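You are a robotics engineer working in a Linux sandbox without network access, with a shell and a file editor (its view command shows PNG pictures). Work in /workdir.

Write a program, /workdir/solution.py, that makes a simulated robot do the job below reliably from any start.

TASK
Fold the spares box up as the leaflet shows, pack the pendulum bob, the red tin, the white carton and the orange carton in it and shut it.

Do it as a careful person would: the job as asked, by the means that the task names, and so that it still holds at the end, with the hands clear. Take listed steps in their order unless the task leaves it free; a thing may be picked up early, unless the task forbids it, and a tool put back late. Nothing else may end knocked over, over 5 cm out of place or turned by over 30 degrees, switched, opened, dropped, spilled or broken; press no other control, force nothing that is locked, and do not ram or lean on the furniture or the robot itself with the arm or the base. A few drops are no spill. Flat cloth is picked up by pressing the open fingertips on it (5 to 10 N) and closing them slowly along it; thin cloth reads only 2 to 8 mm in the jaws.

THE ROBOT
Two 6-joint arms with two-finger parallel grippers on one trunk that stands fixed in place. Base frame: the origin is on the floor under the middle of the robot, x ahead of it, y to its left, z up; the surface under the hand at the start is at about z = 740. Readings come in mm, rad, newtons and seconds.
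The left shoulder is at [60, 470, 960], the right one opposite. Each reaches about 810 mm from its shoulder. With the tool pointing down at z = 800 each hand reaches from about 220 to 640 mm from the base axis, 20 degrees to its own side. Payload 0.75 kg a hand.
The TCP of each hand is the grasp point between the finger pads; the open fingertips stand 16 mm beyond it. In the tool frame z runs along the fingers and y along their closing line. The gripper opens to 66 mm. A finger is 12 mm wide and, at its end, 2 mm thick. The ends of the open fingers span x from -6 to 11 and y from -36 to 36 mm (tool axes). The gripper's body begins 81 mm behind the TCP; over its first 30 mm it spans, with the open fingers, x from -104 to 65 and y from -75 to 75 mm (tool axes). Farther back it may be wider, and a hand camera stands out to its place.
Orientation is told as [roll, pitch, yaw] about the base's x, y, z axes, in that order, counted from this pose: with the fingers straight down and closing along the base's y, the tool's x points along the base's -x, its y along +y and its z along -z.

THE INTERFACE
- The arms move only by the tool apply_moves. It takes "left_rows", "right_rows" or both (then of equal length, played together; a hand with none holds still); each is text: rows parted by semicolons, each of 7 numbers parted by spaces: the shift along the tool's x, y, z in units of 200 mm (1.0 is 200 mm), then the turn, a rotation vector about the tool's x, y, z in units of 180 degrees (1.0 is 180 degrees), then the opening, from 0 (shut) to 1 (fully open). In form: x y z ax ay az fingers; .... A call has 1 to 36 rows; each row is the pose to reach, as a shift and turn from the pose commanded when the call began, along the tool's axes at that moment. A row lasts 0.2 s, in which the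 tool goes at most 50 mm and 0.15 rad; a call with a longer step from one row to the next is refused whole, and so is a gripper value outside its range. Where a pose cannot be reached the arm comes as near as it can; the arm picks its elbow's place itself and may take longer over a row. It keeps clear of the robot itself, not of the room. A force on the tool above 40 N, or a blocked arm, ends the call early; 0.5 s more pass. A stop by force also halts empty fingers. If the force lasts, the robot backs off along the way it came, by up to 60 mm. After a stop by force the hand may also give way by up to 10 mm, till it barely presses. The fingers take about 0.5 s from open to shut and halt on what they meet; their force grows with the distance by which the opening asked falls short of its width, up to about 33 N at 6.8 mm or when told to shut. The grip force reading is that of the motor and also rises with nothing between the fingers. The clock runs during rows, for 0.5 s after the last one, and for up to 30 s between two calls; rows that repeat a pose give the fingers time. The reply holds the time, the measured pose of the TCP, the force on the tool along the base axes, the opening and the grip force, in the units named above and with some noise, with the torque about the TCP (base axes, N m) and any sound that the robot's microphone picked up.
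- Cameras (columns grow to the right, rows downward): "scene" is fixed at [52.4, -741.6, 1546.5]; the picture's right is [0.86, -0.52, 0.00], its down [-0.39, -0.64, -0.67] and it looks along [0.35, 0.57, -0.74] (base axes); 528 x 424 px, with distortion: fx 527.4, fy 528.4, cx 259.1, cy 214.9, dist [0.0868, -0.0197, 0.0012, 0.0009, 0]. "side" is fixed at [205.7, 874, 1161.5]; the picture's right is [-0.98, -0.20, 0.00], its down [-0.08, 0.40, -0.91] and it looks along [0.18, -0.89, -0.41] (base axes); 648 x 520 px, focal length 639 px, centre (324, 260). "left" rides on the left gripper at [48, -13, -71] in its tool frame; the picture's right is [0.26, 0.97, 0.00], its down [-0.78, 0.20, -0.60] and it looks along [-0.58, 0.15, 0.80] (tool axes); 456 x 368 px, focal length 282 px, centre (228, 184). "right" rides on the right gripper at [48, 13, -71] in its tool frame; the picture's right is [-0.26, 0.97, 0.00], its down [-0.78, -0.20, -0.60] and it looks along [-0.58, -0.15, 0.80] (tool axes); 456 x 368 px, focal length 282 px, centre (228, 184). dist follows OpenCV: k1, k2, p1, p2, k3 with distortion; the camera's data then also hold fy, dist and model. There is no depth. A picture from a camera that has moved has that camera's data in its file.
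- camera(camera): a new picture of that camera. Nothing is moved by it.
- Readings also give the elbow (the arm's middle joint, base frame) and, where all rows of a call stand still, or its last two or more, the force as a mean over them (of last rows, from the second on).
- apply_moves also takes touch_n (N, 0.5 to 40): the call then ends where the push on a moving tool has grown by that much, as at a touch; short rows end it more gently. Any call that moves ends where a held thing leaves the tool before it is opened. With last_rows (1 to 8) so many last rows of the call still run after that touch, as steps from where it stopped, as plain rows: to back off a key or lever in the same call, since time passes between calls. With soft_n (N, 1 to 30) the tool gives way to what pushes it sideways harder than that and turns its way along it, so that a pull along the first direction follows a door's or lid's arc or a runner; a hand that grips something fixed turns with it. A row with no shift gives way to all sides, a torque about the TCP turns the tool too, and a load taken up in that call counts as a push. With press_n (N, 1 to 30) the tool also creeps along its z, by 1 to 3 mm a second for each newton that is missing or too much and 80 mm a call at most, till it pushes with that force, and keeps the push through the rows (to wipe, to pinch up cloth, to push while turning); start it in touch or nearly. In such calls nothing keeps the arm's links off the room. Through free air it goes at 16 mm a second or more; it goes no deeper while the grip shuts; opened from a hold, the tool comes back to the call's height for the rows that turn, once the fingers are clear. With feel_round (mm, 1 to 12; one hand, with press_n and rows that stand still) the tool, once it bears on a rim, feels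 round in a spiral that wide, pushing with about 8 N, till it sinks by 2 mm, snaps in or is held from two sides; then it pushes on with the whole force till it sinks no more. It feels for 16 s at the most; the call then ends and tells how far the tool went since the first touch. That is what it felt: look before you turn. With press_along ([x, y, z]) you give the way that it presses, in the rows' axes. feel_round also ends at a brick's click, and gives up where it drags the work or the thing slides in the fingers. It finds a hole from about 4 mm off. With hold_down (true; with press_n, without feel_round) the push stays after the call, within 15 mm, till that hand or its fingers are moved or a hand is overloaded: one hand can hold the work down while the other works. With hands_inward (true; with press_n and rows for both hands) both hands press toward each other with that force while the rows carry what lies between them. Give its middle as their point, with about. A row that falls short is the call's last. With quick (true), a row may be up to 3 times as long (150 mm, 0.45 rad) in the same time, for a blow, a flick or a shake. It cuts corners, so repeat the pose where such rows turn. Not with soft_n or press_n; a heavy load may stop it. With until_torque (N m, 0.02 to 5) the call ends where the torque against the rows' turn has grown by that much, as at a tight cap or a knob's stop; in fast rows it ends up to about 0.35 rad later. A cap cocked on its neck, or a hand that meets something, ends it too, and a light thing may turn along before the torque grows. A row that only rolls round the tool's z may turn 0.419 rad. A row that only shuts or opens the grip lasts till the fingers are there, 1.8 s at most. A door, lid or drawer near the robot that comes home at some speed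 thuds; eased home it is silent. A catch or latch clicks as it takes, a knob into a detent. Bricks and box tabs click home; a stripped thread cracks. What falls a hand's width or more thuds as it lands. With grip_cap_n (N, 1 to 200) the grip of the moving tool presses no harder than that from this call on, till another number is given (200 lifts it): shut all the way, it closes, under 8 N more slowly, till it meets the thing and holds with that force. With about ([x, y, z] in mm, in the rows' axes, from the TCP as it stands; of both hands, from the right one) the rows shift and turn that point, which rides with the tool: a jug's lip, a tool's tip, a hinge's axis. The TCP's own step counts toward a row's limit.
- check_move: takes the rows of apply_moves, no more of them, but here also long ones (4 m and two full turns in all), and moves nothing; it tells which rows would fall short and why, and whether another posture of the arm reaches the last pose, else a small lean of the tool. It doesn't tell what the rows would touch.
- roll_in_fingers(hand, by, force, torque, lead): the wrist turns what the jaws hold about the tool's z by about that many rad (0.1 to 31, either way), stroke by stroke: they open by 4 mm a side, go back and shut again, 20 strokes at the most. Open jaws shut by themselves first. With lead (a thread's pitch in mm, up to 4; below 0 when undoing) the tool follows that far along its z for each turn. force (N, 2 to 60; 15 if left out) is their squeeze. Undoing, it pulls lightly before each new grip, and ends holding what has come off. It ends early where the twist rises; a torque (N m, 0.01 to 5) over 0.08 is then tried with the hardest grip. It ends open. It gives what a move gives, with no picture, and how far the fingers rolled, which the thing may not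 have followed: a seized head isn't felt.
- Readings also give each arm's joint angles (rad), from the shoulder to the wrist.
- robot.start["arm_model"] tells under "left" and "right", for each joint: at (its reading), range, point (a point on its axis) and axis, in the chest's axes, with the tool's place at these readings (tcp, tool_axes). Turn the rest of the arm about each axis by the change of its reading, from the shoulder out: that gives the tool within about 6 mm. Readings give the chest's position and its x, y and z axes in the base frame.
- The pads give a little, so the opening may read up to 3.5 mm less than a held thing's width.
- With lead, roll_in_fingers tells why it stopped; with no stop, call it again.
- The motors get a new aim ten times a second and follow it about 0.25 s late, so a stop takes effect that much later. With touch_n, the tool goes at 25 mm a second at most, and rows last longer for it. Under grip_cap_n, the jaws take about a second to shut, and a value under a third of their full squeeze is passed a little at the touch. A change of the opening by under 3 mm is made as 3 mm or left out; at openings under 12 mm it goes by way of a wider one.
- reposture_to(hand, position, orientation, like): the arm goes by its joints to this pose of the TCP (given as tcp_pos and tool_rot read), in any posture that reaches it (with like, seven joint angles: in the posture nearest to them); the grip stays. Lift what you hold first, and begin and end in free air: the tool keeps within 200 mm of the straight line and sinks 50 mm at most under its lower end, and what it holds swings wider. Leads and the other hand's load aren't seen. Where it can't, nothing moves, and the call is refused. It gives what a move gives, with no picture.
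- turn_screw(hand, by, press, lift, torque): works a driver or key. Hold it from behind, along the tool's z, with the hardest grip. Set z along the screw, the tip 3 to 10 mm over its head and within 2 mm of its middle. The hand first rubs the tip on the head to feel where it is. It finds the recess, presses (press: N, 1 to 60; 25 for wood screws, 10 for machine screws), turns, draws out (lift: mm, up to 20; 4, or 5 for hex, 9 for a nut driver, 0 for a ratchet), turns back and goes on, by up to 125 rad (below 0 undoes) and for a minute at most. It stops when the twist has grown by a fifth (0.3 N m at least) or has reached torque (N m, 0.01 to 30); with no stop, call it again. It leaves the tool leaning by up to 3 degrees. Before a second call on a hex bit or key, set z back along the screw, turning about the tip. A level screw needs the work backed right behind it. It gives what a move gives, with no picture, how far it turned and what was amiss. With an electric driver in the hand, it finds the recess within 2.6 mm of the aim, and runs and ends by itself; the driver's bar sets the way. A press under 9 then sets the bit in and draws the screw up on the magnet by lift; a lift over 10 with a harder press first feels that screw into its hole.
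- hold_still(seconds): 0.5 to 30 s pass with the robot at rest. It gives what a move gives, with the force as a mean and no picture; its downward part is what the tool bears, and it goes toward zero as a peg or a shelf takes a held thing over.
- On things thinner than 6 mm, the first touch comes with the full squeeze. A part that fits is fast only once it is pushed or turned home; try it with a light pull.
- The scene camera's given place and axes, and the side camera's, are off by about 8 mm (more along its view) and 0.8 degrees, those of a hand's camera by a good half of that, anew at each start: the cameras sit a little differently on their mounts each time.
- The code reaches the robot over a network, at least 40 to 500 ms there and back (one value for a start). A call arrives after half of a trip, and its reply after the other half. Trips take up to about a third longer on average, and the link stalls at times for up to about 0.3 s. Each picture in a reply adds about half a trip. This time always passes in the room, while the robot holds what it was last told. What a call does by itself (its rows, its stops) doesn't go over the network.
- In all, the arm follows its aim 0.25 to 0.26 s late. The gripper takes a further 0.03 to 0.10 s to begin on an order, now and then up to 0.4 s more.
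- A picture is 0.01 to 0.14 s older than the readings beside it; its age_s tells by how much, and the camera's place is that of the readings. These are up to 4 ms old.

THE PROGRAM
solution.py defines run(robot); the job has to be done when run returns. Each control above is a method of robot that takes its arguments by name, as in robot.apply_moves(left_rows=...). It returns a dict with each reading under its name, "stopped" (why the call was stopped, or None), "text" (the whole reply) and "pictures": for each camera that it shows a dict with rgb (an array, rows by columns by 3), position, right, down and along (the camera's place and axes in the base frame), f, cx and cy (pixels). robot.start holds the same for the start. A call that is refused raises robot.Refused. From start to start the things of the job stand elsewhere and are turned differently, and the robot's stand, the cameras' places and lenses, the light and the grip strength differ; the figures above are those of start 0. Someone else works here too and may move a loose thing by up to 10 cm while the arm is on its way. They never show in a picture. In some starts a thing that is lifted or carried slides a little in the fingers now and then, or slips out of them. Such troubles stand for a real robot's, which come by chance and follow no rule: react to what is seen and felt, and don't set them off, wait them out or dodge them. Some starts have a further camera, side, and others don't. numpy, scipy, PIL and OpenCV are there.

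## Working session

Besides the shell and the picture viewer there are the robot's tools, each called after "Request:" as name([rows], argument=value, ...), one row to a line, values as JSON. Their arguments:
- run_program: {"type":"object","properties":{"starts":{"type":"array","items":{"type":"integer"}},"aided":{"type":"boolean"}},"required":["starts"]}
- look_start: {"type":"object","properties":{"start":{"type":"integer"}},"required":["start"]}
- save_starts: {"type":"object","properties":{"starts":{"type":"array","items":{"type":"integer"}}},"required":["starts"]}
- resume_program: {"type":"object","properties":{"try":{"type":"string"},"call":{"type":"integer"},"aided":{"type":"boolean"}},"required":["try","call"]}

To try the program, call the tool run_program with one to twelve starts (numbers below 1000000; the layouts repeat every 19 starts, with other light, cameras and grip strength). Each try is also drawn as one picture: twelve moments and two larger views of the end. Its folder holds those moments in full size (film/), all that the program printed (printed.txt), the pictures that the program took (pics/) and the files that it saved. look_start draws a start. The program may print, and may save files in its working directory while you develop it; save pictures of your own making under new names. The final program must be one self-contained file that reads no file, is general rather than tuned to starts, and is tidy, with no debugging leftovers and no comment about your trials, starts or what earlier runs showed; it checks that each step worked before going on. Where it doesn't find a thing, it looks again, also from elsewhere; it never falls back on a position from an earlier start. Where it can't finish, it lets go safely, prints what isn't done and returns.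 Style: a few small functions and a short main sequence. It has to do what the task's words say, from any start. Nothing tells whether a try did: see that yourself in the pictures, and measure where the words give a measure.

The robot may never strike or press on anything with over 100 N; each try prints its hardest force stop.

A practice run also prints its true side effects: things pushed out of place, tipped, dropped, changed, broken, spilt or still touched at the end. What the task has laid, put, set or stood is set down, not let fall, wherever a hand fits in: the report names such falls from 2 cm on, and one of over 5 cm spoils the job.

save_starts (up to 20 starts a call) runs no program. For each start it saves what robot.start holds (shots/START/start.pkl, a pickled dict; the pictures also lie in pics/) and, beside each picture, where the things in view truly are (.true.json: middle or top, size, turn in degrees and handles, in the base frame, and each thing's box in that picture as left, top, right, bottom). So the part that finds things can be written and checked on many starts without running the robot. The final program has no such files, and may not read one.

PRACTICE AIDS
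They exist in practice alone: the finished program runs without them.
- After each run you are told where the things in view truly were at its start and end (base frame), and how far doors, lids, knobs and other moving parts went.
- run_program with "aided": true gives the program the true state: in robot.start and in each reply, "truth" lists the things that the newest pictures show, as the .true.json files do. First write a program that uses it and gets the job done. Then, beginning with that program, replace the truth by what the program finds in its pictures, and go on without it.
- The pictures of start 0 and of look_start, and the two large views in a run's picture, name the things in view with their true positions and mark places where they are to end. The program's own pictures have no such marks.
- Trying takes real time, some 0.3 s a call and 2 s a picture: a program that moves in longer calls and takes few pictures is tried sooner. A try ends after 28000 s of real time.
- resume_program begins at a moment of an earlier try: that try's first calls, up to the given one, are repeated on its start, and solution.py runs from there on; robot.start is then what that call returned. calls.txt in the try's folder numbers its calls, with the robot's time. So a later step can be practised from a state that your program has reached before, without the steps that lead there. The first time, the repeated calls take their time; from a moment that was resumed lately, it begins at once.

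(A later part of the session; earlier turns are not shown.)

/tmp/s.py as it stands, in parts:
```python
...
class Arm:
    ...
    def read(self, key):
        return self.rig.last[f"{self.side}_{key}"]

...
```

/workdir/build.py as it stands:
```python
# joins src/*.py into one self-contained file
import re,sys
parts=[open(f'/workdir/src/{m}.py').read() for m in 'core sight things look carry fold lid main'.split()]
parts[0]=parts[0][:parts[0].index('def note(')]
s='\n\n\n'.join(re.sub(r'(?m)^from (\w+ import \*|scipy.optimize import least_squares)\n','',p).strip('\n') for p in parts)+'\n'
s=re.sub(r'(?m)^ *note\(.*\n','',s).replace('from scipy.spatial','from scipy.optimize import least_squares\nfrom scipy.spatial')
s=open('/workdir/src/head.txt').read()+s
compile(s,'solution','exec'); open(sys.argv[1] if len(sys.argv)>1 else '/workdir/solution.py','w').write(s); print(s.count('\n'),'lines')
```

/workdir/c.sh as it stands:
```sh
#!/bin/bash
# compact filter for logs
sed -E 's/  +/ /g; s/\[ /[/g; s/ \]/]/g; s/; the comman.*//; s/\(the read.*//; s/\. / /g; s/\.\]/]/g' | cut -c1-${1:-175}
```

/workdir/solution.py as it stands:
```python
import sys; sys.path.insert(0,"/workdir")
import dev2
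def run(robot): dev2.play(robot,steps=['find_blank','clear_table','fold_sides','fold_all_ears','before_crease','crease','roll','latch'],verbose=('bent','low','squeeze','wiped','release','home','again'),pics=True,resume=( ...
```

```bash
cd /workdir; for d in runs/116*; do echo "## $d"; grep -v see $d/log.txt | ./c.sh 130; done; cat src/carry.py src/lid.py
```

```text
## runs/116_start197
452 bent [1.6 136.7 4.8] [1.6 133.1 2.5] [-11 15 14] g 2.6 27.0 box 374 -27 -3 | T=108 I=19
== crease done at call 459, 1012 s, real 33 s cpu 1
!! 494 STOP row 1 (left hand): the held thing left the tool
497 low [1.4 88.9 8.9] [1.3 58.4 9.1] [2 -2 8] g 28.9 1.1 box 374 -32 -3 | F=89 T=98 I=58 RS=90 LS=90
499 squeeze [-1.1 88.5 8] [-1.2 78.6 8] [6 -9 -5] g 8.3 24.0 box 373 -31 -2 | F=90 T=73 I=107 RS=88 LS=88
!! 500 heard: click, click
501 wiped [-1.3 89 7.4] [-1.3 78.6 7.5] [4 -7 1] g 8.8 7.6 box 373 -31 -2 | F=90 T=80 I=100 RS=89 LS=89
503 release [0.6 99.6 11] [1.1 59.8 11.1] [-8 10 3] g 38.2 0.0 box 373 -31 -2 | F=90 T=80 I=99 RS=89 LS=89
513 home [19.3 80.4 51.4] [-21 80.4 51.4] [-4 6 16] g 38.7 0.0 box 372 -31 -2 | F=90 T=86 I=93 RS=89 LS=89
== roll done at call 518, 1118 s, real 107 s cpu 5
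== latch done at call 518, 1118 s, real 107 s cpu 5
ALL DONE
from look import *

EVERYWHERE = (vec(190, -330, 0), vec(780, 620, 0))
SURVEY = [("left", (440, 90)), ("left", (390, 400)), ("right", (560, -90)), ("right", (330, 0))]
PARKING = (vec(305, 250, 0), vec(520, 600, 0))
MIDDLE = (vec(305, 20, 0), vec(520, 250, 0))
CELLS = {"pendulum bob": (-33, 31), "red tin": (34, 35), "white carton": (42, -36), "orange carton": (-32, -46)}
Grasp = namedtuple("Grasp", "arm thing R width cost")


def survey(job, places=SURVEY):
    """What lies on the table."""
    views = []
    for side, place in places:
        views += job.look(getattr(job.rig, side), vec(*place, TABLE), [(-40, -3, 0), (40, -3, 0)], 380)
    return Scene(views, job.box)


def locate(job, name, scene):
    """Where a thing lies; if it is not in the scene, add views from elsewhere."""
    for place in product((330, 560), (150, -150, 420)):
        thing = scene.find(name, *EVERYWHERE)
        if thing:
            return thing
        arm = job.left if place[1] > 0 else job.right
        scene = Scene(scene.views + job.look(arm, vec(*place, TABLE), [(-60, 0, 0), (0, 0, 0), (60, 0, 0)]), job.box)
    thing = scene.find(name, *EVERYWHERE, 0.08)
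    if not thing:
        raise Stuck(f"the {name} is not to be found")
    return thing


def look_closely(job, arm, thing):
    scene = Scene(job.look(arm, thing.place, [(-45, 0, 0), (45, 0, 0)], 250), job.box)
    return scene.find(thing.name, thing.place - 130, thing.place + 130, 0.05)


class Room:
    """How far each place on the table is from anything other than the thing to be moved."""

    def __init__(self, scene, box, thing):
        self.points = grid(*EVERYWHERE, 4, TABLE)
        solid = scene.solid(self.points, (12,))
        taken = np.uint8(solid > 0.4)
        kind, local = KINDS[thing.name], (self.points - thing.place) @ turn(Z, thing.yaw)
        taken[(abs(local[..., 0]) < kind.length / 2 + 14) & (abs(local[..., 1]) < kind.width / 2 + 9)] = 0
        self.to_things = 4 * cv2.distanceTransform(1 - taken, cv2.DIST_L2, 5)
        taken[np.isnan(solid)] = 1
        for outline in box.outlines():
            cv2.fillPoly(taken, [np.int32((outline - EVERYWHERE[0])[:, :2] / 4)], 1)
        self.to_any = 4 * cv2.distanceTransform(1 - taken, cv2.DIST_L2, 5)

    def crowding(self, spot):
        """By how many mm the fingertips and the hand's low parts come too near to things."""
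        body = put(spot.T, HULL[4:])
        tips = [tip_of(spot.T, spot.grip, finger) for finger in (1, -1)]
        points = np.vstack([tips, body[body[:, 2] < TABLE + 58]])
        free = np.nan_to_num(sample(self.to_things, (points[None, :, :2] - EVERYWHERE[0][:2]) / 4)[0], nan=99)
        return np.maximum(np.where(np.arange(len(points)) < 2, 12, 25) - free, 0).sum()

    def places(self, low, high):
        """Free places between two corners, the ones near the first corner first."""
        points, free = self.points[::5, ::5].reshape(-1, 3), self.to_any[::5, ::5].ravel()
        good = (free > 48) & np.all((points[:, :2] > low[:2]) & (points[:, :2] < high[:2]), 1)
        cost = np.linalg.norm((points - low)[:, :2] * (1, 0.5), axis=1) + 6 * np.maximum(66 - free, 0)
        return points[good][np.argsort(cost[good])]


def at_thing(place, R, opening, lift=0):
    """The Spot that has the fingertips astride a thing."""
    return hand(place + Z * (4.5 + lift) + 4.5 * R[:, 2] * (1, 1, 0), R, min(opening / GAP, 1))


def holds_on(thing, square):
    """Where the fingers may close on a thing: the angle to its length, a skew, the width there, how far off its middle they may be, and a cost."""
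    kind = KINDS[thing.name]
    if kind.length > kind.width:
        ways = [(90, skew, kind.width, 14, abs(skew)) for skew in ((0,) if square else (0, -14, 14, -28, 28))]
        return ways + ([] if square or kind.length > GAP - 5 else [(0, 0, kind.length, 9, 45)])
    if thing.name == "pendulum bob":
        return [(angle, 0, kind.width, 6, ((angle - 90) / 12) ** 2) for angle in range(30, 151, 15)]
    return [(angle, 0, kind.width, 6, 0) for angle in range(0, 180, 15)]


def grasps(arm, thing, room, slants, square=False):
    """The ways in which an arm can take a thing, the best first; a hand at full stretch takes it by its nearer end."""
    found, out = [], arm.out_to(thing.place)
    for (angle, skew, width, spare, cost), slant, flip, side in product(holds_on(thing, square), slants, (1, -1), (1, -1)):
        onward = turn(Z, thing.yaw + angle) @ Y * side
        R = turn(Z, skew) @ aimed(flip * np.cross(Z, onward), lean(onward, slant))
        cost += slant + 2 * max(abs(heading(-R[:, 0] @ turn(Z, heading(out)))) / 20 - 3, 0)
        for short in (0, spare) if slant > 25 and onward @ out > 0 else (0,):
            part = thing._replace(place=thing.place - short * onward)
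            found.append(Grasp(arm, part, R, width, cost + 2 * short + 3 * room.crowding(at_thing(part.place, R, width + 20))))
    for grasp in sorted(found, key=lambda grasp: grasp.cost):
        if arm.reaches(*[at_thing(grasp.thing.place + unit(out) * 8, grasp.R, GAP, lift) for lift in (0, 70)]):
            yield grasp


def holds(grasp):
    return abs(grasp.arm.width - grasp.width + 1) < 5.5 and grasp.arm.read("grasp_force") > 3


def carry(grasp, place, yaw, height):
    """Take a thing, carry it at a height, turn it by yaw and set it down at a place; false if it was missed or lost."""
    arm, start, wide = grasp.arm, grasp.thing.place, grasp.width + 20
    arm.travel(at_thing(start, grasp.R, wide, 70))
    arm.move(*[at_thing(start, grasp.R, wide)] * 2, *[at_thing(start, grasp.R, 0)] * 4, step=14)
    note("grasp", arm)
    here, R = start, grasp.R
    if holds(grasp):
        arm.move(at_thing(start, R, 0, height), step=20, free=True)
    if holds(grasp):
        here, R = place, turn(Z, yaw) @ R
        arm.travel(at_thing(place, R, 0, height), over=0)
    done = holds(grasp)
    if done:
        arm.move(*[at_thing(place, R, 0, 0.5)] * 2, step=10)
        done = holds(grasp)
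        note("set", arm)
    loose = Spot(arm.pose, min((grasp.width + 9) / GAP, 1))
    arm.move(loose, loose, loose, at_thing(here, R, loose.grip * GAP, 80), step=20, free=True)
    return done


def way_aside(arm, thing, room):
    """A grasp, a place and a turn that bring a thing to the left hand's side of the table, or nearer to it if the hand has to lean far."""
    choice = [grasp for slant in (0, 10, 20, 30, 38, 45) for grasp in islice(grasps(arm, thing, room, (slant,)), 3)]
    for allowed, grasp, swivel in product((0, 25), sorted(choice, key=lambda grasp: grasp.cost)[:12], (0, -25, 25)):
        upright = arm.side == "left" and grasp.R[2, 2] < -0.9
        for place in room.places(*(PARKING if upright else MIDDLE)):
            yaw = heading(arm.out_to(place) @ turn(Z, heading(arm.out_to(thing.place)))) + swivel
            down = at_thing(place, turn(Z, yaw) @ grasp.R, grasp.width + 9)
            if room.crowding(down) <= allowed and arm.reaches(down, raised(down, TABLE + 100)):
                return grasp, place, yaw


def set_aside(job, scene, thing):
    room = Room(scene, job.box, thing)
    ways = [way for way in (way_aside(arm, thing, room) for arm in (job.left, job.right)) if way]
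    if not ways:
        raise Stuck(f"the {thing.name} is out of reach")
    arm = min((way[0] for way in ways), key=lambda grasp: grasp.cost + 25 * (grasp.arm is job.right)).arm
    thing = look_closely(job, arm, thing)
    way = thing and way_aside(arm, thing, room)
    if way:
        note("aside", *way[:2])
        carry(*way, 58)


def clear_table(job):
    """Bring the things to be packed out of the way of the folding."""
    for _ in range(14):
        scene = survey(job)
        things = [locate(job, name, scene) for name in KINDS]
        astray = [thing for thing in things if thing.place[1] < PARKING[0][1] - 15 or thing.place[0] > PARKING[1][0] + 15]
        if not astray:
            return
        set_aside(job, scene, min(astray, key=lambda thing: np.linalg.norm(job.left.out_to(thing.place))))
    raise Stuck("the things could not be set aside")


def put_in(job, scene, thing):
    """Carry a thing to its cell in the box; one that lies awkwardly is first set down elsewhere."""
    arm, room = job.left, Room(scene, job.box, thing)
    thing = look_closely(job, arm, thing)
    if not thing or job.box.contains(thing.place):
        return
    for grasp, half in product(grasps(arm, thing, room, (0, 8, 16), square=True), (0, 180)):
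        yaw = heading(job.box.along(1, 0, 0)) - heading(grasp.R[:, 1]) + half
        place = job.box.at(*CELLS[thing.name], CARD) - turn(Z, thing.yaw + yaw) @ X * 5 * (thing.name == "pendulum bob")
        down = at_thing(place, turn(Z, yaw) @ grasp.R, grasp.width + 9)
        if arm.strain(down, raised(down, TABLE + 105), down._replace(T=frame(unit(arm.out_to(place)) * 8) @ down.T)) < 2.4:
            note("pack", grasp, place)
            return carry(grasp, place, yaw, 68)
    set_aside(job, scene, thing)


def packed(job):
    """The names of the things that lie in the box."""
    scene = Scene(job.look(job.left, job.box.at(0, 0, 20), [(-50, 8, 0), (0, 15, 0), (50, 8, 0)], 280), job.box)
    found = [scene.find(name, job.box.at(0, 0, 0) - 110, job.box.at(0, 0, 0) + 110) for name in KINDS]
    return [thing.name for thing in found if thing and job.box.contains(thing.place)]


def pack(job):
    inside = []
    for _ in range(10):
        missing = [name for name in CELLS if name not in inside]
        if not missing:
            return
        scene = survey(job, SURVEY[:2])
        thing = locate(job, missing[0], scene)
        if job.box.contains(thing.place):
            inside.append(thing.name)
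            continue
        job.see(job.left, 0)
        put_in(job, scene, thing)
        inside = packed(job)
    raise Stuck("not everything could be packed")
from fold import *

TIPPING = [(14, 0), (28, 0), (42, 0), (56, 0), (70, 0), (84, 0), (92, 0), (92, 6), (84, 0), (70, 0), (56, 0), (42, 0), (28, 0), (14, 0), (0, 0)]


def raise_lid(job):
    """Tip the box onto its back and forward again, which leaves the back wall and the lid raised."""
    for _ in range(4):
        place_box(job, FRONT)
        with Hold(job.right, job.box, "front wall", -5) as hold:
            for tilt, press in TIPPING:
                job.right.move(hold.spot(tilt=tilt, press=press), spin=4)
                note(f"tipped {tilt} {press}", job.right)
            job.know(job.box.bent({"back wall": 30, "lid": 12}))
        job.see(job.right, -120, {"back wall": (0, 30, 52), "lid": (0, 12, 32)})
        if job.box.angles["back wall"] + job.box.angles["lid"] > 28:
            return
    raise Stuck("the lid could not be raised")


def twist_tab(arm, box, name, point, aslant, goal, rise):
    """Grip a wing or the flap at a point and twist it far round, so that it springs back square; the lid is let rise meanwhile."""
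    start = box.angles[name]

    def spot(bend, width, back=0, lift=0):
        up = rise * max(bend, 0) / goal
        T = box.bent({name: bend, "back wall": box.angles["back wall"] + up, "lid": box.angles["lid"] + 0.7 * up}).frames()[name]
        pointing = T[:3, :3] @ turn(Z, slant) @ Y
        return hand(put(T, (*point, CARD / 2)) - back * pointing + Z * lift, aimed(flip * T[:3, 2], pointing), width / GAP)
    for slant, flip in product(aslant * vec(1, 0.7, 1.3, 0.4, 0), (1, -1)):
        way = [spot(bend, 0) for bend in np.linspace(start, goal, 24)]
        if arm.reaches(spot(start, 40, 40, 40), spot(start, 40, 40), *way):
            break
    arm.travel(spot(start, 40, 40, 40), spot(start, 40, 40))
    arm.move(spot(start, 40), *[spot(start, 0)] * 4, step=14)
    note("grip", arm)
    end = start
    if 0.8 < arm.width < 6:
        arm.move(*way, spin=7.5)
        note("twisted", arm)
        arm.rig.robot.hold_still(seconds=30)
        end = 0.55 * goal - 3
        arm.move(*[spot(bend, 0) for bend in np.linspace(goal - 7, end, 10)], spin=7.5)
    arm.move(*[spot(end, 26)] * 2, spin=7.5)
    arm.move(spot(end, 26, 50), free=True)


TABS = {"left lid wing": ((365, -55), (114, -268), 15, 165, 23), "right lid wing": ((385, -55), (-114, -268), -20, 165, 0),
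        "lid flap": ((372, -55), (20, -324), -25, 142, -1.7)}


def fold_tabs(job):
    """Fold the lid's wings and flap, and draw the box to where it is packed."""
    lid = {"back wall": (0, 28, 52), "lid": (0, 13, 32)}
    with Hold(job.left, job.box, "front wall", 20) as hold:
        for name, (place, point, aslant, goal, rise) in TABS.items():
            square = 0.55 * goal
            job.know(Box(hold.drag(place), job.box.angles))
            job.see(job.right, -200)
            for _ in range(3):
                if job.box.angles[name] < square - 12:
                    twist_tab(job.right, job.box, name, point, aslant, goal, rise)
                    job.see(job.right, -200, {name: (-10, square, 110), **lid})
            if job.box.angles[name] < square - 12:
                raise Stuck(f"the {name} is not folded")
        job.right.rest()
        job.know(Box(hold.drag(PACKING), job.box.angles))
    job.see(job.left, 0)


class Lid:
    """Spots at which the right hand pushes the lid and the left one steadies the box or tucks the flap in."""

    def __init__(self, job):
        self.box, self.u, self.v = job.box, job.box.along(1, 0, 0), job.box.along(0, 1, 0)
        self.flip = min((1, -1), key=lambda flip: job.left.strain(hand(self.box.at(0, 84, 48), aimed(flip * self.v, lean(-self.v, 45)), 0)))

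    def push(self, wall, lid, along, pitch, force=0, clear=0):
        """Two fingertips on the lid's back, so far along it, with the back wall and the lid at these angles."""
        T = self.box.bent({"back wall": wall, "lid": lid}).frames()["lid"]
        R = max((aimed(flip * self.u, lean(self.v, 90 - pitch)) for flip in (1, -1)), key=lambda axes: axes[2, 0])
        return hand(put(T, (0, -135.7 - along, -4 - clear)), R, 0.3, 0, T[:3, 2] * force)

    def steady(self, back=0, push=(0, 0)):
        """The fingers astride the front wall's outer edge."""
        R = aimed(self.flip * self.v, turn(Z, 15) @ lean(-self.v, 45))
        return hand(self.box.at(0, 83.5, 47.5) - back * R[:, 2], R, 11 / GAP, 0, self.box.along(0, *push))

    def tuck(self, lid, flap, force=0, clear=0):
        """A fingertip on the flap's face."""
        T = self.box.bent({"back wall": 90, "lid": lid, "lid flap": flap}).frames()["lid flap"]
        return hand(put(T, (0, -322.7, -clear)), aimed(self.flip * self.v, lean(-self.v, 36)), 0, -self.flip, -self.v * force)


def steady_box(arm, lid):
    arm.travel(lid.steady(60), stay=True)
    arm.move(lid.steady(10), lid.steady(), lid.steady(0, (0, -6)), lid.steady(0, (-2, -10)), step=10)
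    note("steady", arm)


def come_behind(arm, lid, spot):
    """Bring the pushing hand to a Spot from behind the lid."""
    arm.travel(spot._replace(T=frame(-70 * lid.v + 15 * Z) @ spot.T))
    arm.move(spot, step=14)


def prop_lid(job, more):
    """Push the lid far over by its end, so that it stays steep enough for the hand to get at its hinge."""
    left, right, lid = job.left, job.right, Lid(job)
    start, goal = vec(job.box.angles["back wall"], job.box.angles["lid"]), vec(78 + more, 52 + more / 2)

    def spot(share, clear=0):
        wall, top = start + share * (goal - start)
        return lid.push(wall, top, 122, max((wall + top) / 2 - 15, 20), 1.5 * (clear == 0), clear)
    steady_box(left, lid)
    come_behind(right, lid, spot(0, 12))
    right.move(*[spot(share) for share in np.linspace(0, 1, 12)], step=10)
    note("push far", right)
    job.rig.robot.hold_still(seconds=30)
    right.move(*[spot(share, 2) for share in np.linspace(1, 0.3, 8)], spot(0.15, 20), step=10)
    right.move(spot(0, 20)._replace(T=frame(-70 * lid.v + 15 * Z) @ spot(0, 20).T), free=True)
    left.move(lid.steady(), lid.steady(18), lid.steady(60), step=10, free=True)
    job.know(job.box.bent({"back wall": 45, "lid": 35}))
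    left.rest()


def shut_lid(job):
    """Push the back wall up, then the lid over, steering the flap inside the front wall; false if the lid does not go down."""
    left, right, lid = job.left, job.right, Lid(job)
    wall, top = job.box.angles["back wall"], job.box.angles["lid"]
    steady_box(left, lid)
    come_behind(right, lid, lid.push(wall, top, 26, np.clip(wall + top - 40, 28, 36), clear=12))
    for way in [push for push in PUSHES if push[0] > wall + 8]:
        right.move(lid.push(*way), step=8)
        note(f"push {way[:3]}", right)
    left.move(lid.steady(), lid.steady(18), step=10)
    job.rig.move({right: [lid.push(90, 68, 92, 60, 3)], left: [lid.tuck(68, 80, 0, 20)]}, step=4)
    left.move(lid.tuck(68, 80), lid.tuck(68, 108, 4), step=4)
    note("tuck", left)
    job.rig.move({right: [lid.push(90, angle, 92, 60, 4) for angle in (71, 74, 77, 80)], left: [lid.tuck(angle, 108, 4) for angle in (71, 74, 77, 80)]},
                 step=4)
    note("tucked", left)
    left.move(lid.tuck(78, 90, 0, 30), raised(lid.tuck(78, 90, 0, 60), TABLE + 130), step=8, free=True)
    right.move(lid.push(90, 86, 92, 60, 5), step=4)
    for force in range(5, 26, 4):
        right.move(lid.push(90, 90, 92, 60, force), step=4)
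        note("pressed", right)
        height = right.tip()[2] - TABLE
        if height < 51.5 or height > 66 and force > 5:
            break
    job.rig.robot.hold_still(seconds=10)
    right.move(lid.push(90, 90, 92, 60), lid.push(90, 90, 92, 60, 0, 10), step=4)
    right.move(lid.push(90, 90, 92, 60, 0, 90), free=True)
    left.rest()
    return height < 58


PUSHES = [(58, 36, 24, 36, 2), (75, 34, 20, 38, 4), (90, 36, 20, 42, 6), (90, 44, 24, 45, 6), (90, 50, 42, 50, 5), (90, 58, 55, 55, 4),
          (90, 58, 75, 58, 3), (90, 60, 95, 60, 3), (90, 62, 92, 60, 3)]


def shut(job):
    def slope():
        return job.box.angles["back wall"] + job.box.angles["lid"]
    job.see(job.right, -100)
    for attempt in range(6):
        if slope() < 64:
            prop_lid(job, min(5 * attempt, 10))
            job.see(job.right, -100, {"back wall": (10, 40, 64), "lid": (10, 30, 64)})
            continue
        down = shut_lid(job)
        job.see(job.right, 0, {"back wall": (20, 88 if down else 52, 90), "lid": (20, 92 if down else 54, 95)})
        if down and slope() > 165:
            return job.right.rest()
    raise Stuck("the lid is not shut")
```

```bash
cd /workdir; python3 build.py && wc solution.py && python3 -c "
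import ast;ast.parse(open('solution.py').read())" && grep -n "note\b\|open(" solution.py | head; cp solution.py old/solution_117.py; cp -r src old/v5_117
```

```text
1624 lines
 1624 10234 77883 solution.py
```

Request:
run_program(starts=[192,196,198,203,204,205,206,210,216,218,221,227])

```text
start 192: the program ran to its end; ended at 2112 s after 881 calls; force stops 1, the hardest at 40 N; side effects: none; picture: runs/117_start192/film.png
truly, at the start (base frame, mm): spares box middle [366.0, -196.0, 741.0], turned 145.0 degrees; pendulum bob middle [309.0, 168.0, 749.0], turned -81.0 degrees; spares box inside top [365.0, -198.0, 743.0], turned 145.0 degrees; red tin middle [414.0, 107.0, 749.0], turned -20.0 degrees; white carton middle [368.0, 372.0, 749.0], turned 79.0 degrees; orange carton middle [664.0, 173.0, 750.0], turned -105.0 degrees; spares box front wall middle [429.0, -105.0, 741.0], turned to -0.0 degrees (shut 90.0, open 0.0); spares box wall top middle [445.0, -82.0, 741.0], turned to -0.0 degrees (shut 90.0, open 0.0); spares box left side middle [457.0, -260.0, 741.0], turned to 0.0 degrees (shut 90.0, open 0.0); spares box right side middle [275.0, -133.0, 741.0], turned to 0.0 degrees (shut 90.0, open 0.0); spares box inner wall middle [461.0, -59.0, 741.0], turned to -0.0 degrees (shut 90.0, open 0.0); spares box left front ear middle [521.0, -167.0, 741.0], turned to -0.0 degrees (shut 90.0, open 0.0); spares box right front ear middle [339.0, -41.0, 741.0], turned to -0.0 degrees (shut 90.0, open 0.0); spares box back wall middle [303.0, -288.0, 741.0], turned to -0.0 degrees (shut 90.0, open 0.0); pendulum spider middle [452.0, 380.0, 765.0], turned -92.0 degrees; spares box left back ear middle [394.0, -351.0, 741.0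], turned to 0.0 degrees (shut 90.0, open 0.0)
truly, at the end (base frame, mm): spares box middle [371.0, 51.0, 741.0], turned -178.0 degrees; pendulum bob middle [335.0, 86.0, 752.0], turned -177.0 degrees; spares box inside top [371.0, 49.0, 743.0], turned -178.0 degrees; red tin middle [406.0, 89.0, 752.0], turned -11.0 degrees; white carton middle [413.0, 18.0, 752.0], turned 92.0 degrees; orange carton middle [338.0, 6.0, 753.0], turned -89.0 degrees; yellow carton middle [310.0, -585.0, 750.0], turned -10.0 degrees; pendulum spider middle [452.0, 380.0, 765.0], turned -92.0 degrees; green carton middle [450.0, -590.0, 749.0], turned 7.0 degrees; spares box wall top middle [369.0, 134.0, 791.0], turned to 89.5 degrees (shut 90.0, open 0.0); spares box front wall middle [368.0, 138.0, 766.0], turned to 89.4 degrees (shut 90.0, open 0.0); spares box right front ear middle [311.0, 133.0, 766.0], turned to 89.6 degrees (shut 90.0, open 0.0); spares box inner wall middle [369.0, 130.0, 766.0], turned to 89.6 degrees (shut 90.0, open 0.0); spares box lid flap middle [369.0, 126.0, 773.0], turned to 87.7 degrees (shut 90.0, open 0.0); spares box left front ear middle [426.0, 136.0, 766.0], turned to 89.6 degrees (shut 90.0, open 0.0); hour two tile middle [510.0, 620.0, 745.0], turned -95.0 degrees
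truly, parts that move: spares box front wall turns from 90 (shut) to 0 (open) degrees: -0 at the start, -0.5 to 90.6 on the way, 89.4 at the end; spares box wall top turns from 90 (shut) to 0 (open) degrees: -0 at the start, -0 to 107.1 on the way, 89.5 at the end; spares box left side turns from 90 (shut) to 0 (open) degrees: 0 at the start, 0 to 138.6 on the way, 89.5 at the end; spares box right side turns from 90 (shut) to 0 (open) degrees: 0 at the start, 0 to 139.9 on the way, 89.5 at the end; spares box inner wall turns from 90 (shut) to 0 (open) degrees: -0 at the start, -0 to 107.4 on the way, 89.6 at the end; spares box left front ear turns from 90 (shut) to 0 (open) degrees: -0 at the start, -8.5 to 157.4 on the way, 89.6 at the end; spares box right front ear turns from 90 (shut) to 0 (open) degrees: -0 at the start, -11.2 to 151.9 on the way, 89.6 at the end; spares box back wall turns from 90 (shut) to 0 (open) degrees: -0 at the start, -0.3 to 90.5 on the way, 87.3 at the end
The box is folded, packed and shut.

start 196: the program ran to its end; ended at 2013 s after 820 calls; force stops 0; side effects: none; picture: runs/117_start196/film.png
truly, at the start (base frame, mm): spares box middle [322.0, -224.0, 741.0], turned 173.0 degrees; pendulum bob middle [443.0, 155.0, 749.0], turned -95.0 degrees; spares box inside top [322.0, -226.0, 743.0], turned 173.0 degrees; red tin middle [434.0, 32.0, 749.0], turned 100.0 degrees; white carton middle [341.0, 229.0, 749.0], turned -121.0 degrees; orange carton middle [530.0, 36.0, 750.0], turned 83.0 degrees; pendulum spider middle [452.0, 280.0, 765.0], turned -92.0 degrees; spares box left side middle [432.0, -238.0, 741.0], turned to 0.0 degrees (shut 90.0, open 0.0); spares box front wall middle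 [336.0, -114.0, 741.0], turned to -0.0 degrees (shut 90.0, open 0.0); spares box left front ear middle [447.0, -127.0, 741.0], turned to -0.0 degrees (shut 90.0, open 0.0); spares box wall top middle [340.0, -86.0, 741.0], turned to -0.0 degrees (shut 90.0, open 0.0); spares box inner wall middle [344.0, -59.0, 741.0], turned to -0.0 degrees (shut 90.0, open 0.0); spares box back wall middle [307.0, -334.0, 741.0], turned to -0.0 degrees (shut 90.0, open 0.0); spares box right side middle [212.0, -209.0, 741.0], turned to -0.0 degrees (shut 90.0, open 0.0); spares box left back ear middle [418.0, -348.0, 741.0], turned to 0.0 degrees (shut 90.0, open 0.0); spares box right front ear middle [227.0, -98.0, 741.0], turned to -0.0 degrees (shut 90.0, open 0.0)
truly, at the end (base frame, mm): spares box middle [374.0, 40.0, 741.0], turned -179.0 degrees; pendulum bob middle [339.0, 69.0, 752.0], turned -177.0 degrees; spares box inside top [374.0, 38.0, 743.0], turned -179.0 degrees; red tin middle [414.0, 74.0, 752.0], turned 104.0 degrees; white carton middle [418.0, 8.0, 752.0], turned -88.0 degrees; orange carton middle [343.0, -1.0, 753.0], turned 91.0 degrees; yellow carton middle [310.0, -685.0, 750.0], turned -10.0 degrees; pendulum spider middle [452.0, 280.0, 765.0], turned -92.0 degrees; green carton middle [450.0, -690.0, 749.0], turned 7.0 degrees; hour two tile middle [510.0, 520.0, 745.0], turned -95.0 degrees; spares box wall top middle [373.0, 123.0, 791.0], turned to 88.6 degrees (shut 90.0, open 0.0); spares box right front ear middle [316.0, 123.0, 766.0], turned to 89.6 degrees (shut 90.0, open 0.0); spares box front wall middle [373.0, 127.0, 766.0], turned to 89.4 degrees (shut 90.0, open 0.0); spares box inner wall middle [373.0, 120.0, 767.0], turned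 to 90.6 degrees (shut 90.0, open 0.0); spares box lid flap middle [373.0, 115.0, 772.0], turned to 87.5 degrees (shut 90.0, open 0.0); spares box left front ear middle [431.0, 124.0, 766.0], turned to 89.6 degrees (shut 90.0, open 0.0)
truly, parts that move: spares box left side turns from 90 (shut) to 0 (open) degrees: 0 at the start, 0 to 138.3 on the way, 89.6 at the end; spares box front wall turns from 90 (shut) to 0 (open) degrees: -0 at the start, -0.5 to 90.6 on the way, 89.4 at the end; spares box left front ear turns from 90 (shut) to 0 (open) degrees: -0 at the start, -7.8 to 154.3 on the way, 89.6 at the end; spares box wall top turns from 90 (shut) to 0 (open) degrees: -0 at the start, -0.1 to 106.2 on the way, 88.6 at the end; spares box inner wall turns from 90 (shut) to 0 (open) degrees: -0 at the start, -0 to 109.6 on the way, 90.6 at the end; spares box back wall turns from 90 (shut) to 0 (open) degrees: -0 at the start, -0.3 to 90.6 on the way, 87.4 at the end; spares box right side turns from 90 (shut) to 0 (open) degrees: -0 at the start, -0 to 135.9 on the way, 89.6 at the end; spares box left back ear turns from 90 (shut) to 0 (open) degrees: 0 at the start, -7.8 to 150.7 on the way, 89.4 at the end
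The box is folded, packed and shut.

start 198: the program ran to its end; ended at 2211 s after 833 calls; force stops 0; side effects: none; picture: runs/117_start198/film.png
truly, at the start (base frame, mm): spares box middle [399.0, -339.0, 741.0], turned -151.0 degrees; pendulum bob middle [384.0, 22.0, 749.0], turned 1.0 degrees; spares box inside top [400.0, -340.0, 743.0], turned -151.0 degrees; red tin middle [521.0, 104.0, 749.0], turned -15.0 degrees; white carton middle [464.0, 318.0, 749.0], turned -97.0 degrees; orange carton middle [542.0, -63.0, 750.0], turned -20.0 degrees; spares box front wall middle [345.0, -241.0, 741.0], turned to -0.0 degrees (shut 90.0, open 0.0); spares box wall top middle [332.0, -217.0, 741.0], turned to -0.0 degrees (shut 90.0, open 0.0); spares box inner wall middle [319.0, -193.0, 741.0], turned to 0.0 degrees (shut 90.0, open 0.0); spares box left front ear middle [442.0, -187.0, 741.0], turned to -0.0 degrees (shut 90.0, open 0.0); spares box right front ear middle [247.0, -293.0, 741.0], turned to -0.0 degrees (shut 90.0, open 0.0); spares box left side middle [496.0, -286.0, 741.0], turned to 0.0 degrees (shut 90.0, open 0.0); spares box right side middle [301.0, -392.0, 741.0], turned to 0.0 degrees (shut 90.0, open 0.0); pendulum spider middle [502.0, 230.0, 765.0], turned -92.0 degrees; spares box back wall middle [452.0, -437.0, 741.0], turned to -0.0 degrees (shut 90.0, open 0.0); spares box left back ear middle [549.0, -383.0, 741.0], turned to 0.0 degrees (shut 90.0, open 0.0)
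truly, at the end (base frame, mm): spares box middle [361.0, 40.0, 741.0], turned -179.0 degrees; pendulum bob middle [325.0, 74.0, 752.0], turned 0.0 degrees; spares box inside top [361.0, 39.0, 743.0], turned -179.0 degrees; red tin middle [393.0, 79.0, 752.0], turned -5.0 degrees; white carton middle [404.0, 10.0, 752.0], turned -88.0 degrees; orange carton middle [330.0, 492.0, 750.0], turned 54.0 degrees; pendulum spider middle [502.0, 230.0, 765.0], turned -92.0 degrees; spares box left front ear middle [417.0, 125.0, 767.0], turned to 89.6 degrees (shut 90.0, open 0.0); spares box wall top middle [359.0, 124.0, 791.0], turned to 84.9 degrees (shut 90.0, open 0.0); yellow carton middle [360.0, -735.0, 750.0], turned -10.0 degrees; hour two tile middle [560.0, 470.0, 745.0], turned -95.0 degrees; spares box front wall middle [359.0, 127.0, 766.0], turned to 89.4 degrees (shut 90.0, open 0.0); gilt bezel ring middle [670.0, 295.0, 748.0], turned -90.0 degrees; spares box inner wall middle [359.0, 120.0, 767.0], turned to 94.2 degrees (shut 90.0, open 0.0); spares box right front ear middle [301.0, 123.0, 767.0], turned to 89.6 degrees (shut 90.0, open 0.0); hour nine tile middle [645.0, 470.0, 745.0], turned -76.0 degrees
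truly, parts that move: spares box front wall turns from 90 (shut) to 0 (open) degrees: -0 at the start, -0.3 to 90.8 on the way, 89.4 at the end; spares box wall top turns from 90 (shut) to 0 (open) degrees: -0 at the start, -0.2 to 106.5 on the way, 84.9 at the end; spares box inner wall turns from 90 (shut) to 0 (open) degrees: 0 at the start, 0 to 109.6 on the way, 94.2 at the end; spares box left front ear turns from 90 (shut) to 0 (open) degrees: -0 at the start, -11.7 to 158.8 on the way, 89.6 at the end; spares box right front ear turns from 90 (shut) to 0 (open) degrees: -0 at the start, -8 to 154.1 on the way, 89.6 at the end; spares box left side turns from 90 (shut) to 0 (open) degrees: 0 at the start, 0 to 140.2 on the way, 88.9 at the end; spares box right side turns from 90 (shut) to 0 (open) degrees: 0 at the start, 0 to 138.4 on the way, 88.9 at the end; spares box back wall turns from 90 (shut) to 0 (open) degrees: -0 at the start, -0.3 to 85.6 on the way, 22.8 at the end
Stopped, as the white carton is not to be found. Not done: pack, shut

start 203: the program ran to its end; ended at 1872 s after 877 calls; force stops 0; side effects: none; picture: runs/117_start203/film.png
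truly, at the start (base frame, mm): spares box middle [408.0, -295.0, 741.0], turned 168.0 degrees; pendulum bob middle [353.0, 120.0, 749.0], turned 5.0 degrees; spares box inside top [408.0, -296.0, 743.0], turned 168.0 degrees; red tin middle [379.0, 40.0, 749.0], turned 81.0 degrees; white carton middle [325.0, 394.0, 749.0], turned 11.0 degrees; orange carton middle [609.0, 70.0, 750.0], turned 153.0 degrees; spares box right front ear middle [323.0, -162.0, 741.0], turned to -0.0 degrees (shut 90.0, open 0.0); pendulum spider middle [452.0, 280.0, 765.0], turned -92.0 degrees; spares box right side middle [300.0, -272.0, 741.0], turned to 0.0 degrees (shut 90.0, open 0.0); spares box front wall middle [431.0, -186.0, 741.0], turned to -0.0 degrees (shut 90.0, open 0.0); spares box wall top middle [437.0, -159.0, 741.0], turned to -0.0 degrees (shut 90.0, open 0.0); spares box inner wall middle [443.0, -132.0, 741.0], turned to 0.0 degrees (shut 90.0, open 0.0); spares box right back ear middle [277.0, -380.0, 741.0], turned to 0.0 degrees (shut 90.0, open 0.0); spares box left front ear middle [540.0, -208.0, 741.0], turned to -0.0 degrees (shut 90.0, open 0.0); spares box back wall middle [385.0, -404.0, 741.0], turned to -0.0 degrees (shut 90.0, open 0.0); spares box left side middle [517.0, -318.0, 741.0], turned to 0.0 degrees (shut 90.0, open 0.0)
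truly, at the end (base frame, mm): spares box middle [368.0, -15.0, 741.0], turned 180.0 degrees; pendulum bob middle [313.0, 277.0, 749.0], turned 16.0 degrees; spares box inside top [368.0, -17.0, 743.0], turned 180.0 degrees; red tin middle [308.0, 490.0, 749.0], turned 138.0 degrees; white carton middle [325.0, 394.0, 749.0], turned 11.0 degrees; orange carton middle [437.0, 392.0, 750.0], turned 179.0 degrees; spares box inner wall middle [369.0, 80.0, 796.0], turned to 72.2 degrees (shut 90.0, open 0.0); spares box right front ear middle [306.0, 73.0, 771.0], turned to 79.6 degrees (shut 90.0, open 0.0); spares box wall top middle [369.0, 102.0, 783.0], turned to 34.0 degrees (shut 90.0, open 0.0); spares box right side middle [277.0, -15.0, 766.0], turned to 80.2 degrees (shut 90.0, open 0.0); spares box front wall middle [369.0, 87.0, 761.0], turned to 51.2 degrees (shut 90.0, open 0.0); yellow carton middle [310.0, -685.0, 750.0], turned -10.0 degrees; spares box left front ear middle [429.0, 71.0, 769.0], turned to 82.5 degrees (shut 90.0, open 0.0); spares box right back ear middle [303.0, -105.0, 770.0], turned to 76.2 degrees (shut 90.0, open 0.0); spares box left side middle [457.0, -16.0, 766.0], turned to 83.9 degrees (shut 90.0, open 0.0); green carton middle [450.0, -690.0, 749.0], turned 7.0 degrees
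truly, parts that move: spares box right front ear turns from 90 (shut) to 0 (open) degrees: -0 at the start, -0.9 to 149 on the way, 79.6 at the end; spares box right side turns from 90 (shut) to 0 (open) degrees: 0 at the start, 0 to 134.7 on the way, 80.2 at the end; spares box front wall turns from 90 (shut) to 0 (open) degrees: -0 at the start, -0.7 to 90.5 on the way, 51.2 at the end; spares box wall top turns from 90 (shut) to 0 (open) degrees: -0 at the start, -1 to 106.2 on the way, 34 at the end; spares box inner wall turns from 90 (shut) to 0 (open) degrees: 0 at the start, 0 to 123.7 on the way, 72.2 at the end; spares box right back ear turns from 90 (shut) to 0 (open) degrees: 0 at the start, -0.9 to 152 on the way, 76.2 at the end; spares box left front ear turns from 90 (shut) to 0 (open) degrees: -0 at the start, -12.3 to 152.6 on the way, 82.5 at the end; spares box back wall turns from 90 (shut) to 0 (open) degrees: -0 at the start, -0.3 to 0.5 on the way, 0 at the end
Stopped, as the inner wall could not be rolled in. Not done: fold front, raise lid, fold tabs, pack, shut

start 204: the program ran to its end; ended at 2113 s after 812 calls; force stops 0; side effects: none; picture: runs/117_start204/film.png
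truly, at the start (base frame, mm): spares box middle [365.0, -130.0, 741.0], turned 171.0 degrees; pendulum bob middle [343.0, 99.0, 749.0], turned -134.0 degrees; spares box inside top [365.0, -131.0, 743.0], turned 171.0 degrees; red tin middle [439.0, 160.0, 749.0], turned 12.0 degrees; white carton middle [322.0, 244.0, 749.0], turned 73.0 degrees; orange carton middle [583.0, -30.0, 750.0], turned -1.0 degrees; pendulum spider middle [452.0, 330.0, 765.0], turned -92.0 degrees; gilt bezel ring middle [620.0, 395.0, 748.0], turned -90.0 degrees; spares box right side middle [255.0, -112.0, 741.0], turned to 0.0 degrees (shut 90.0, open 0.0); spares box back wall middle [348.0, -240.0, 741.0], turned to -0.0 degrees (shut 90.0, open 0.0); spares box right back ear middle [238.0, -222.0, 741.0], turned to 0.0 degrees (shut 90.0, open 0.0); spares box front wall middle [382.0, -20.0, 741.0], turned to -0.0 degrees (shut 90.0, open 0.0); spares box left side middle [475.0, -147.0, 741.0], turned to 0.0 degrees (shut 90.0, open 0.0); spares box right front ear middle [273.0, -1.0, 741.0], turned to -0.0 degrees (shut 90.0, open 0.0); spares box wall top middle [387.0, 8.0, 741.0], turned to -0.0 degrees (shut 90.0, open 0.0); spares box left back ear middle [458.0, -256.0, 741.0], turned to 0.0 degrees (shut 90.0, open 0.0)
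truly, at the end (base frame, mm): spares box middle [377.0, 41.0, 741.0], turned -178.0 degrees; pendulum bob middle [342.0, 73.0, 752.0], turned -179.0 degrees; spares box inside top [377.0, 40.0, 743.0], turned -178.0 degrees; red tin middle [411.0, 79.0, 752.0], turned 17.0 degrees; white carton middle [417.0, 1.0, 752.0], turned 91.0 degrees; orange carton middle [348.0, -2.0, 753.0], turned 92.0 degrees; yellow carton middle [310.0, -635.0, 750.0], turned -10.0 degrees; pendulum spider middle [452.0, 330.0, 765.0], turned -92.0 degrees; green carton middle [450.0, -640.0, 749.0], turned 7.0 degrees; spares box wall top middle [375.0, 125.0, 791.0], turned to 85.5 degrees (shut 90.0, open 0.0); hour two tile middle [510.0, 570.0, 745.0], turned -95.0 degrees; spares box right front ear middle [317.0, 123.0, 766.0], turned to 89.6 degrees (shut 90.0, open 0.0); spares box front wall middle [375.0, 128.0, 766.0], turned to 89.4 degrees (shut 90.0, open 0.0); spares box inner wall middle [375.0, 121.0, 767.0], turned to 93.6 degrees (shut 90.0, open 0.0); spares box lid flap middle [375.0, 117.0, 773.0], turned to 87.9 degrees (shut 90.0, open 0.0); spares box left front ear middle [432.0, 126.0, 766.0], turned to 89.6 degrees (shut 90.0, open 0.0)
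truly, parts that move: spares box right side turns from 90 (shut) to 0 (open) degrees: 0 at the start, 0 to 139.1 on the way, 89.6 at the end; spares box back wall turns from 90 (shut) to 0 (open) degrees: -0 at the start, -0.3 to 90.6 on the way, 87.3 at the end; spares box right back ear turns from 90 (shut) to 0 (open) degrees: 0 at the start, -9.4 to 152.2 on the way, 89.4 at the end; spares box front wall turns from 90 (shut) to 0 (open) degrees: -0 at the start, -0.2 to 90.6 on the way, 89.4 at the end; spares box left side turns from 90 (shut) to 0 (open) degrees: 0 at the start, 0 to 137.8 on the way, 89.6 at the end; spares box right front ear turns from 90 (shut) to 0 (open) degrees: -0 at the start, -9.4 to 153.2 on the way, 89.6 at the end; spares box wall top turns from 90 (shut) to 0 (open) degrees: -0 at the start, -0.3 to 107.1 on the way, 85.5 at the end; spares box left back ear turns from 90 (shut) to 0 (open) degrees: 0 at the start, -7.2 to 154 on the way, 89.4 at the end
The box is folded, packed and shut.

start 205: the program ran to its end; ended at 1990 s after 805 calls; force stops 0; side effects: none; picture: runs/117_start205/film.png
truly, at the start (base frame, mm): spares box middle [400.0, -251.0, 741.0], turned 154.0 degrees; pendulum bob middle [328.0, 55.0, 749.0], turned 37.0 degrees; spares box inside top [399.0, -252.0, 743.0], turned 154.0 degrees; red tin middle [497.0, 5.0, 749.0], turned 179.0 degrees; white carton middle [328.0, 278.0, 749.0], turned 124.0 degrees; orange carton middle [600.0, 106.0, 750.0], turned 144.0 degrees; spares box right side middle [299.0, -203.0, 741.0], turned to 0.0 degrees (shut 90.0, open 0.0); spares box front wall middle [448.0, -151.0, 741.0], turned to -0.0 degrees (shut 90.0, open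 0.0); spares box right front ear middle [348.0, -102.0, 741.0], turned to -0.0 degrees (shut 90.0, open 0.0); spares box wall top middle [460.0, -125.0, 741.0], turned to -0.0 degrees (shut 90.0, open 0.0); spares box inner wall middle [472.0, -101.0, 741.0], turned to 0.0 degrees (shut 90.0, open 0.0); spares box right back ear middle [252.0, -303.0, 741.0], turned to 0.0 degrees (shut 90.0, open 0.0); spares box back wall middle [352.0, -351.0, 741.0], turned to -0.0 degrees (shut 90.0, open 0.0); spares box left side middle [500.0, -299.0, 741.0], turned to 0.0 degrees (shut 90.0, open 0.0); spares box left front ear middle [548.0, -197.0, 741.0], turned to -0.0 degrees (shut 90.0, open 0.0); pendulum spider middle [452.0, 280.0, 765.0], turned -92.0 degrees
truly, at the end (base frame, mm): spares box middle [371.0, 44.0, 741.0], turned -180.0 degrees; pendulum bob middle [339.0, 79.0, 752.0], turned 1.0 degrees; spares box inside top [371.0, 43.0, 743.0], turned -180.0 degrees; red tin middle [406.0, 83.0, 752.0], turned 175.0 degrees; white carton middle [414.0, 10.0, 752.0], turned 91.0 degrees; orange carton middle [341.0, 1.0, 753.0], turned 91.0 degrees; yellow carton middle [310.0, -685.0, 750.0], turned -10.0 degrees; pendulum spider middle [452.0, 280.0, 765.0], turned -92.0 degrees; green carton middle [450.0, -690.0, 749.0], turned 7.0 degrees; hour two tile middle [510.0, 520.0, 745.0], turned -95.0 degrees; spares box wall top middle [371.0, 128.0, 791.0], turned to 89.7 degrees (shut 90.0, open 0.0); spares box front wall middle [370.0, 131.0, 766.0], turned to 89.4 degrees (shut 90.0, open 0.0); spares box right front ear middle [313.0, 127.0, 766.0], turned to 89.6 degrees (shut 90.0, open 0.0); spares box inner wall middle [371.0, 124.0, 766.0], turned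 to 89.5 degrees (shut 90.0, open 0.0); spares box lid flap middle [371.0, 120.0, 772.0], turned to 87.4 degrees (shut 90.0, open 0.0); spares box left front ear middle [428.0, 128.0, 766.0], turned to 89.6 degrees (shut 90.0, open 0.0)
truly, parts that move: spares box right side turns from 90 (shut) to 0 (open) degrees: 0 at the start, 0 to 139.3 on the way, 89.6 at the end; spares box front wall turns from 90 (shut) to 0 (open) degrees: -0 at the start, -0.2 to 90.7 on the way, 89.4 at the end; spares box right front ear turns from 90 (shut) to 0 (open) degrees: -0 at the start, -9.8 to 150.5 on the way, 89.6 at the end; spares box wall top turns from 90 (shut) to 0 (open) degrees: -0 at the start, -0.2 to 106.8 on the way, 89.7 at the end; spares box inner wall turns from 90 (shut) to 0 (open) degrees: 0 at the start, 0 to 107.8 on the way, 89.5 at the end; spares box right back ear turns from 90 (shut) to 0 (open) degrees: 0 at the start, -9.8 to 153.6 on the way, 89.4 at the end; spares box back wall turns from 90 (shut) to 0 (open) degrees: -0 at the start, -0.3 to 90.6 on the way, 87.4 at the end; spares box left side turns from 90 (shut) to 0 (open) degrees: 0 at the start, 0 to 139 on the way, 89.6 at the end
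The box is folded, packed and shut.

start 206: the program ran to its end; ended at 2000 s after 799 calls; force stops 0; side effects: none; picture: runs/117_start206/film.png
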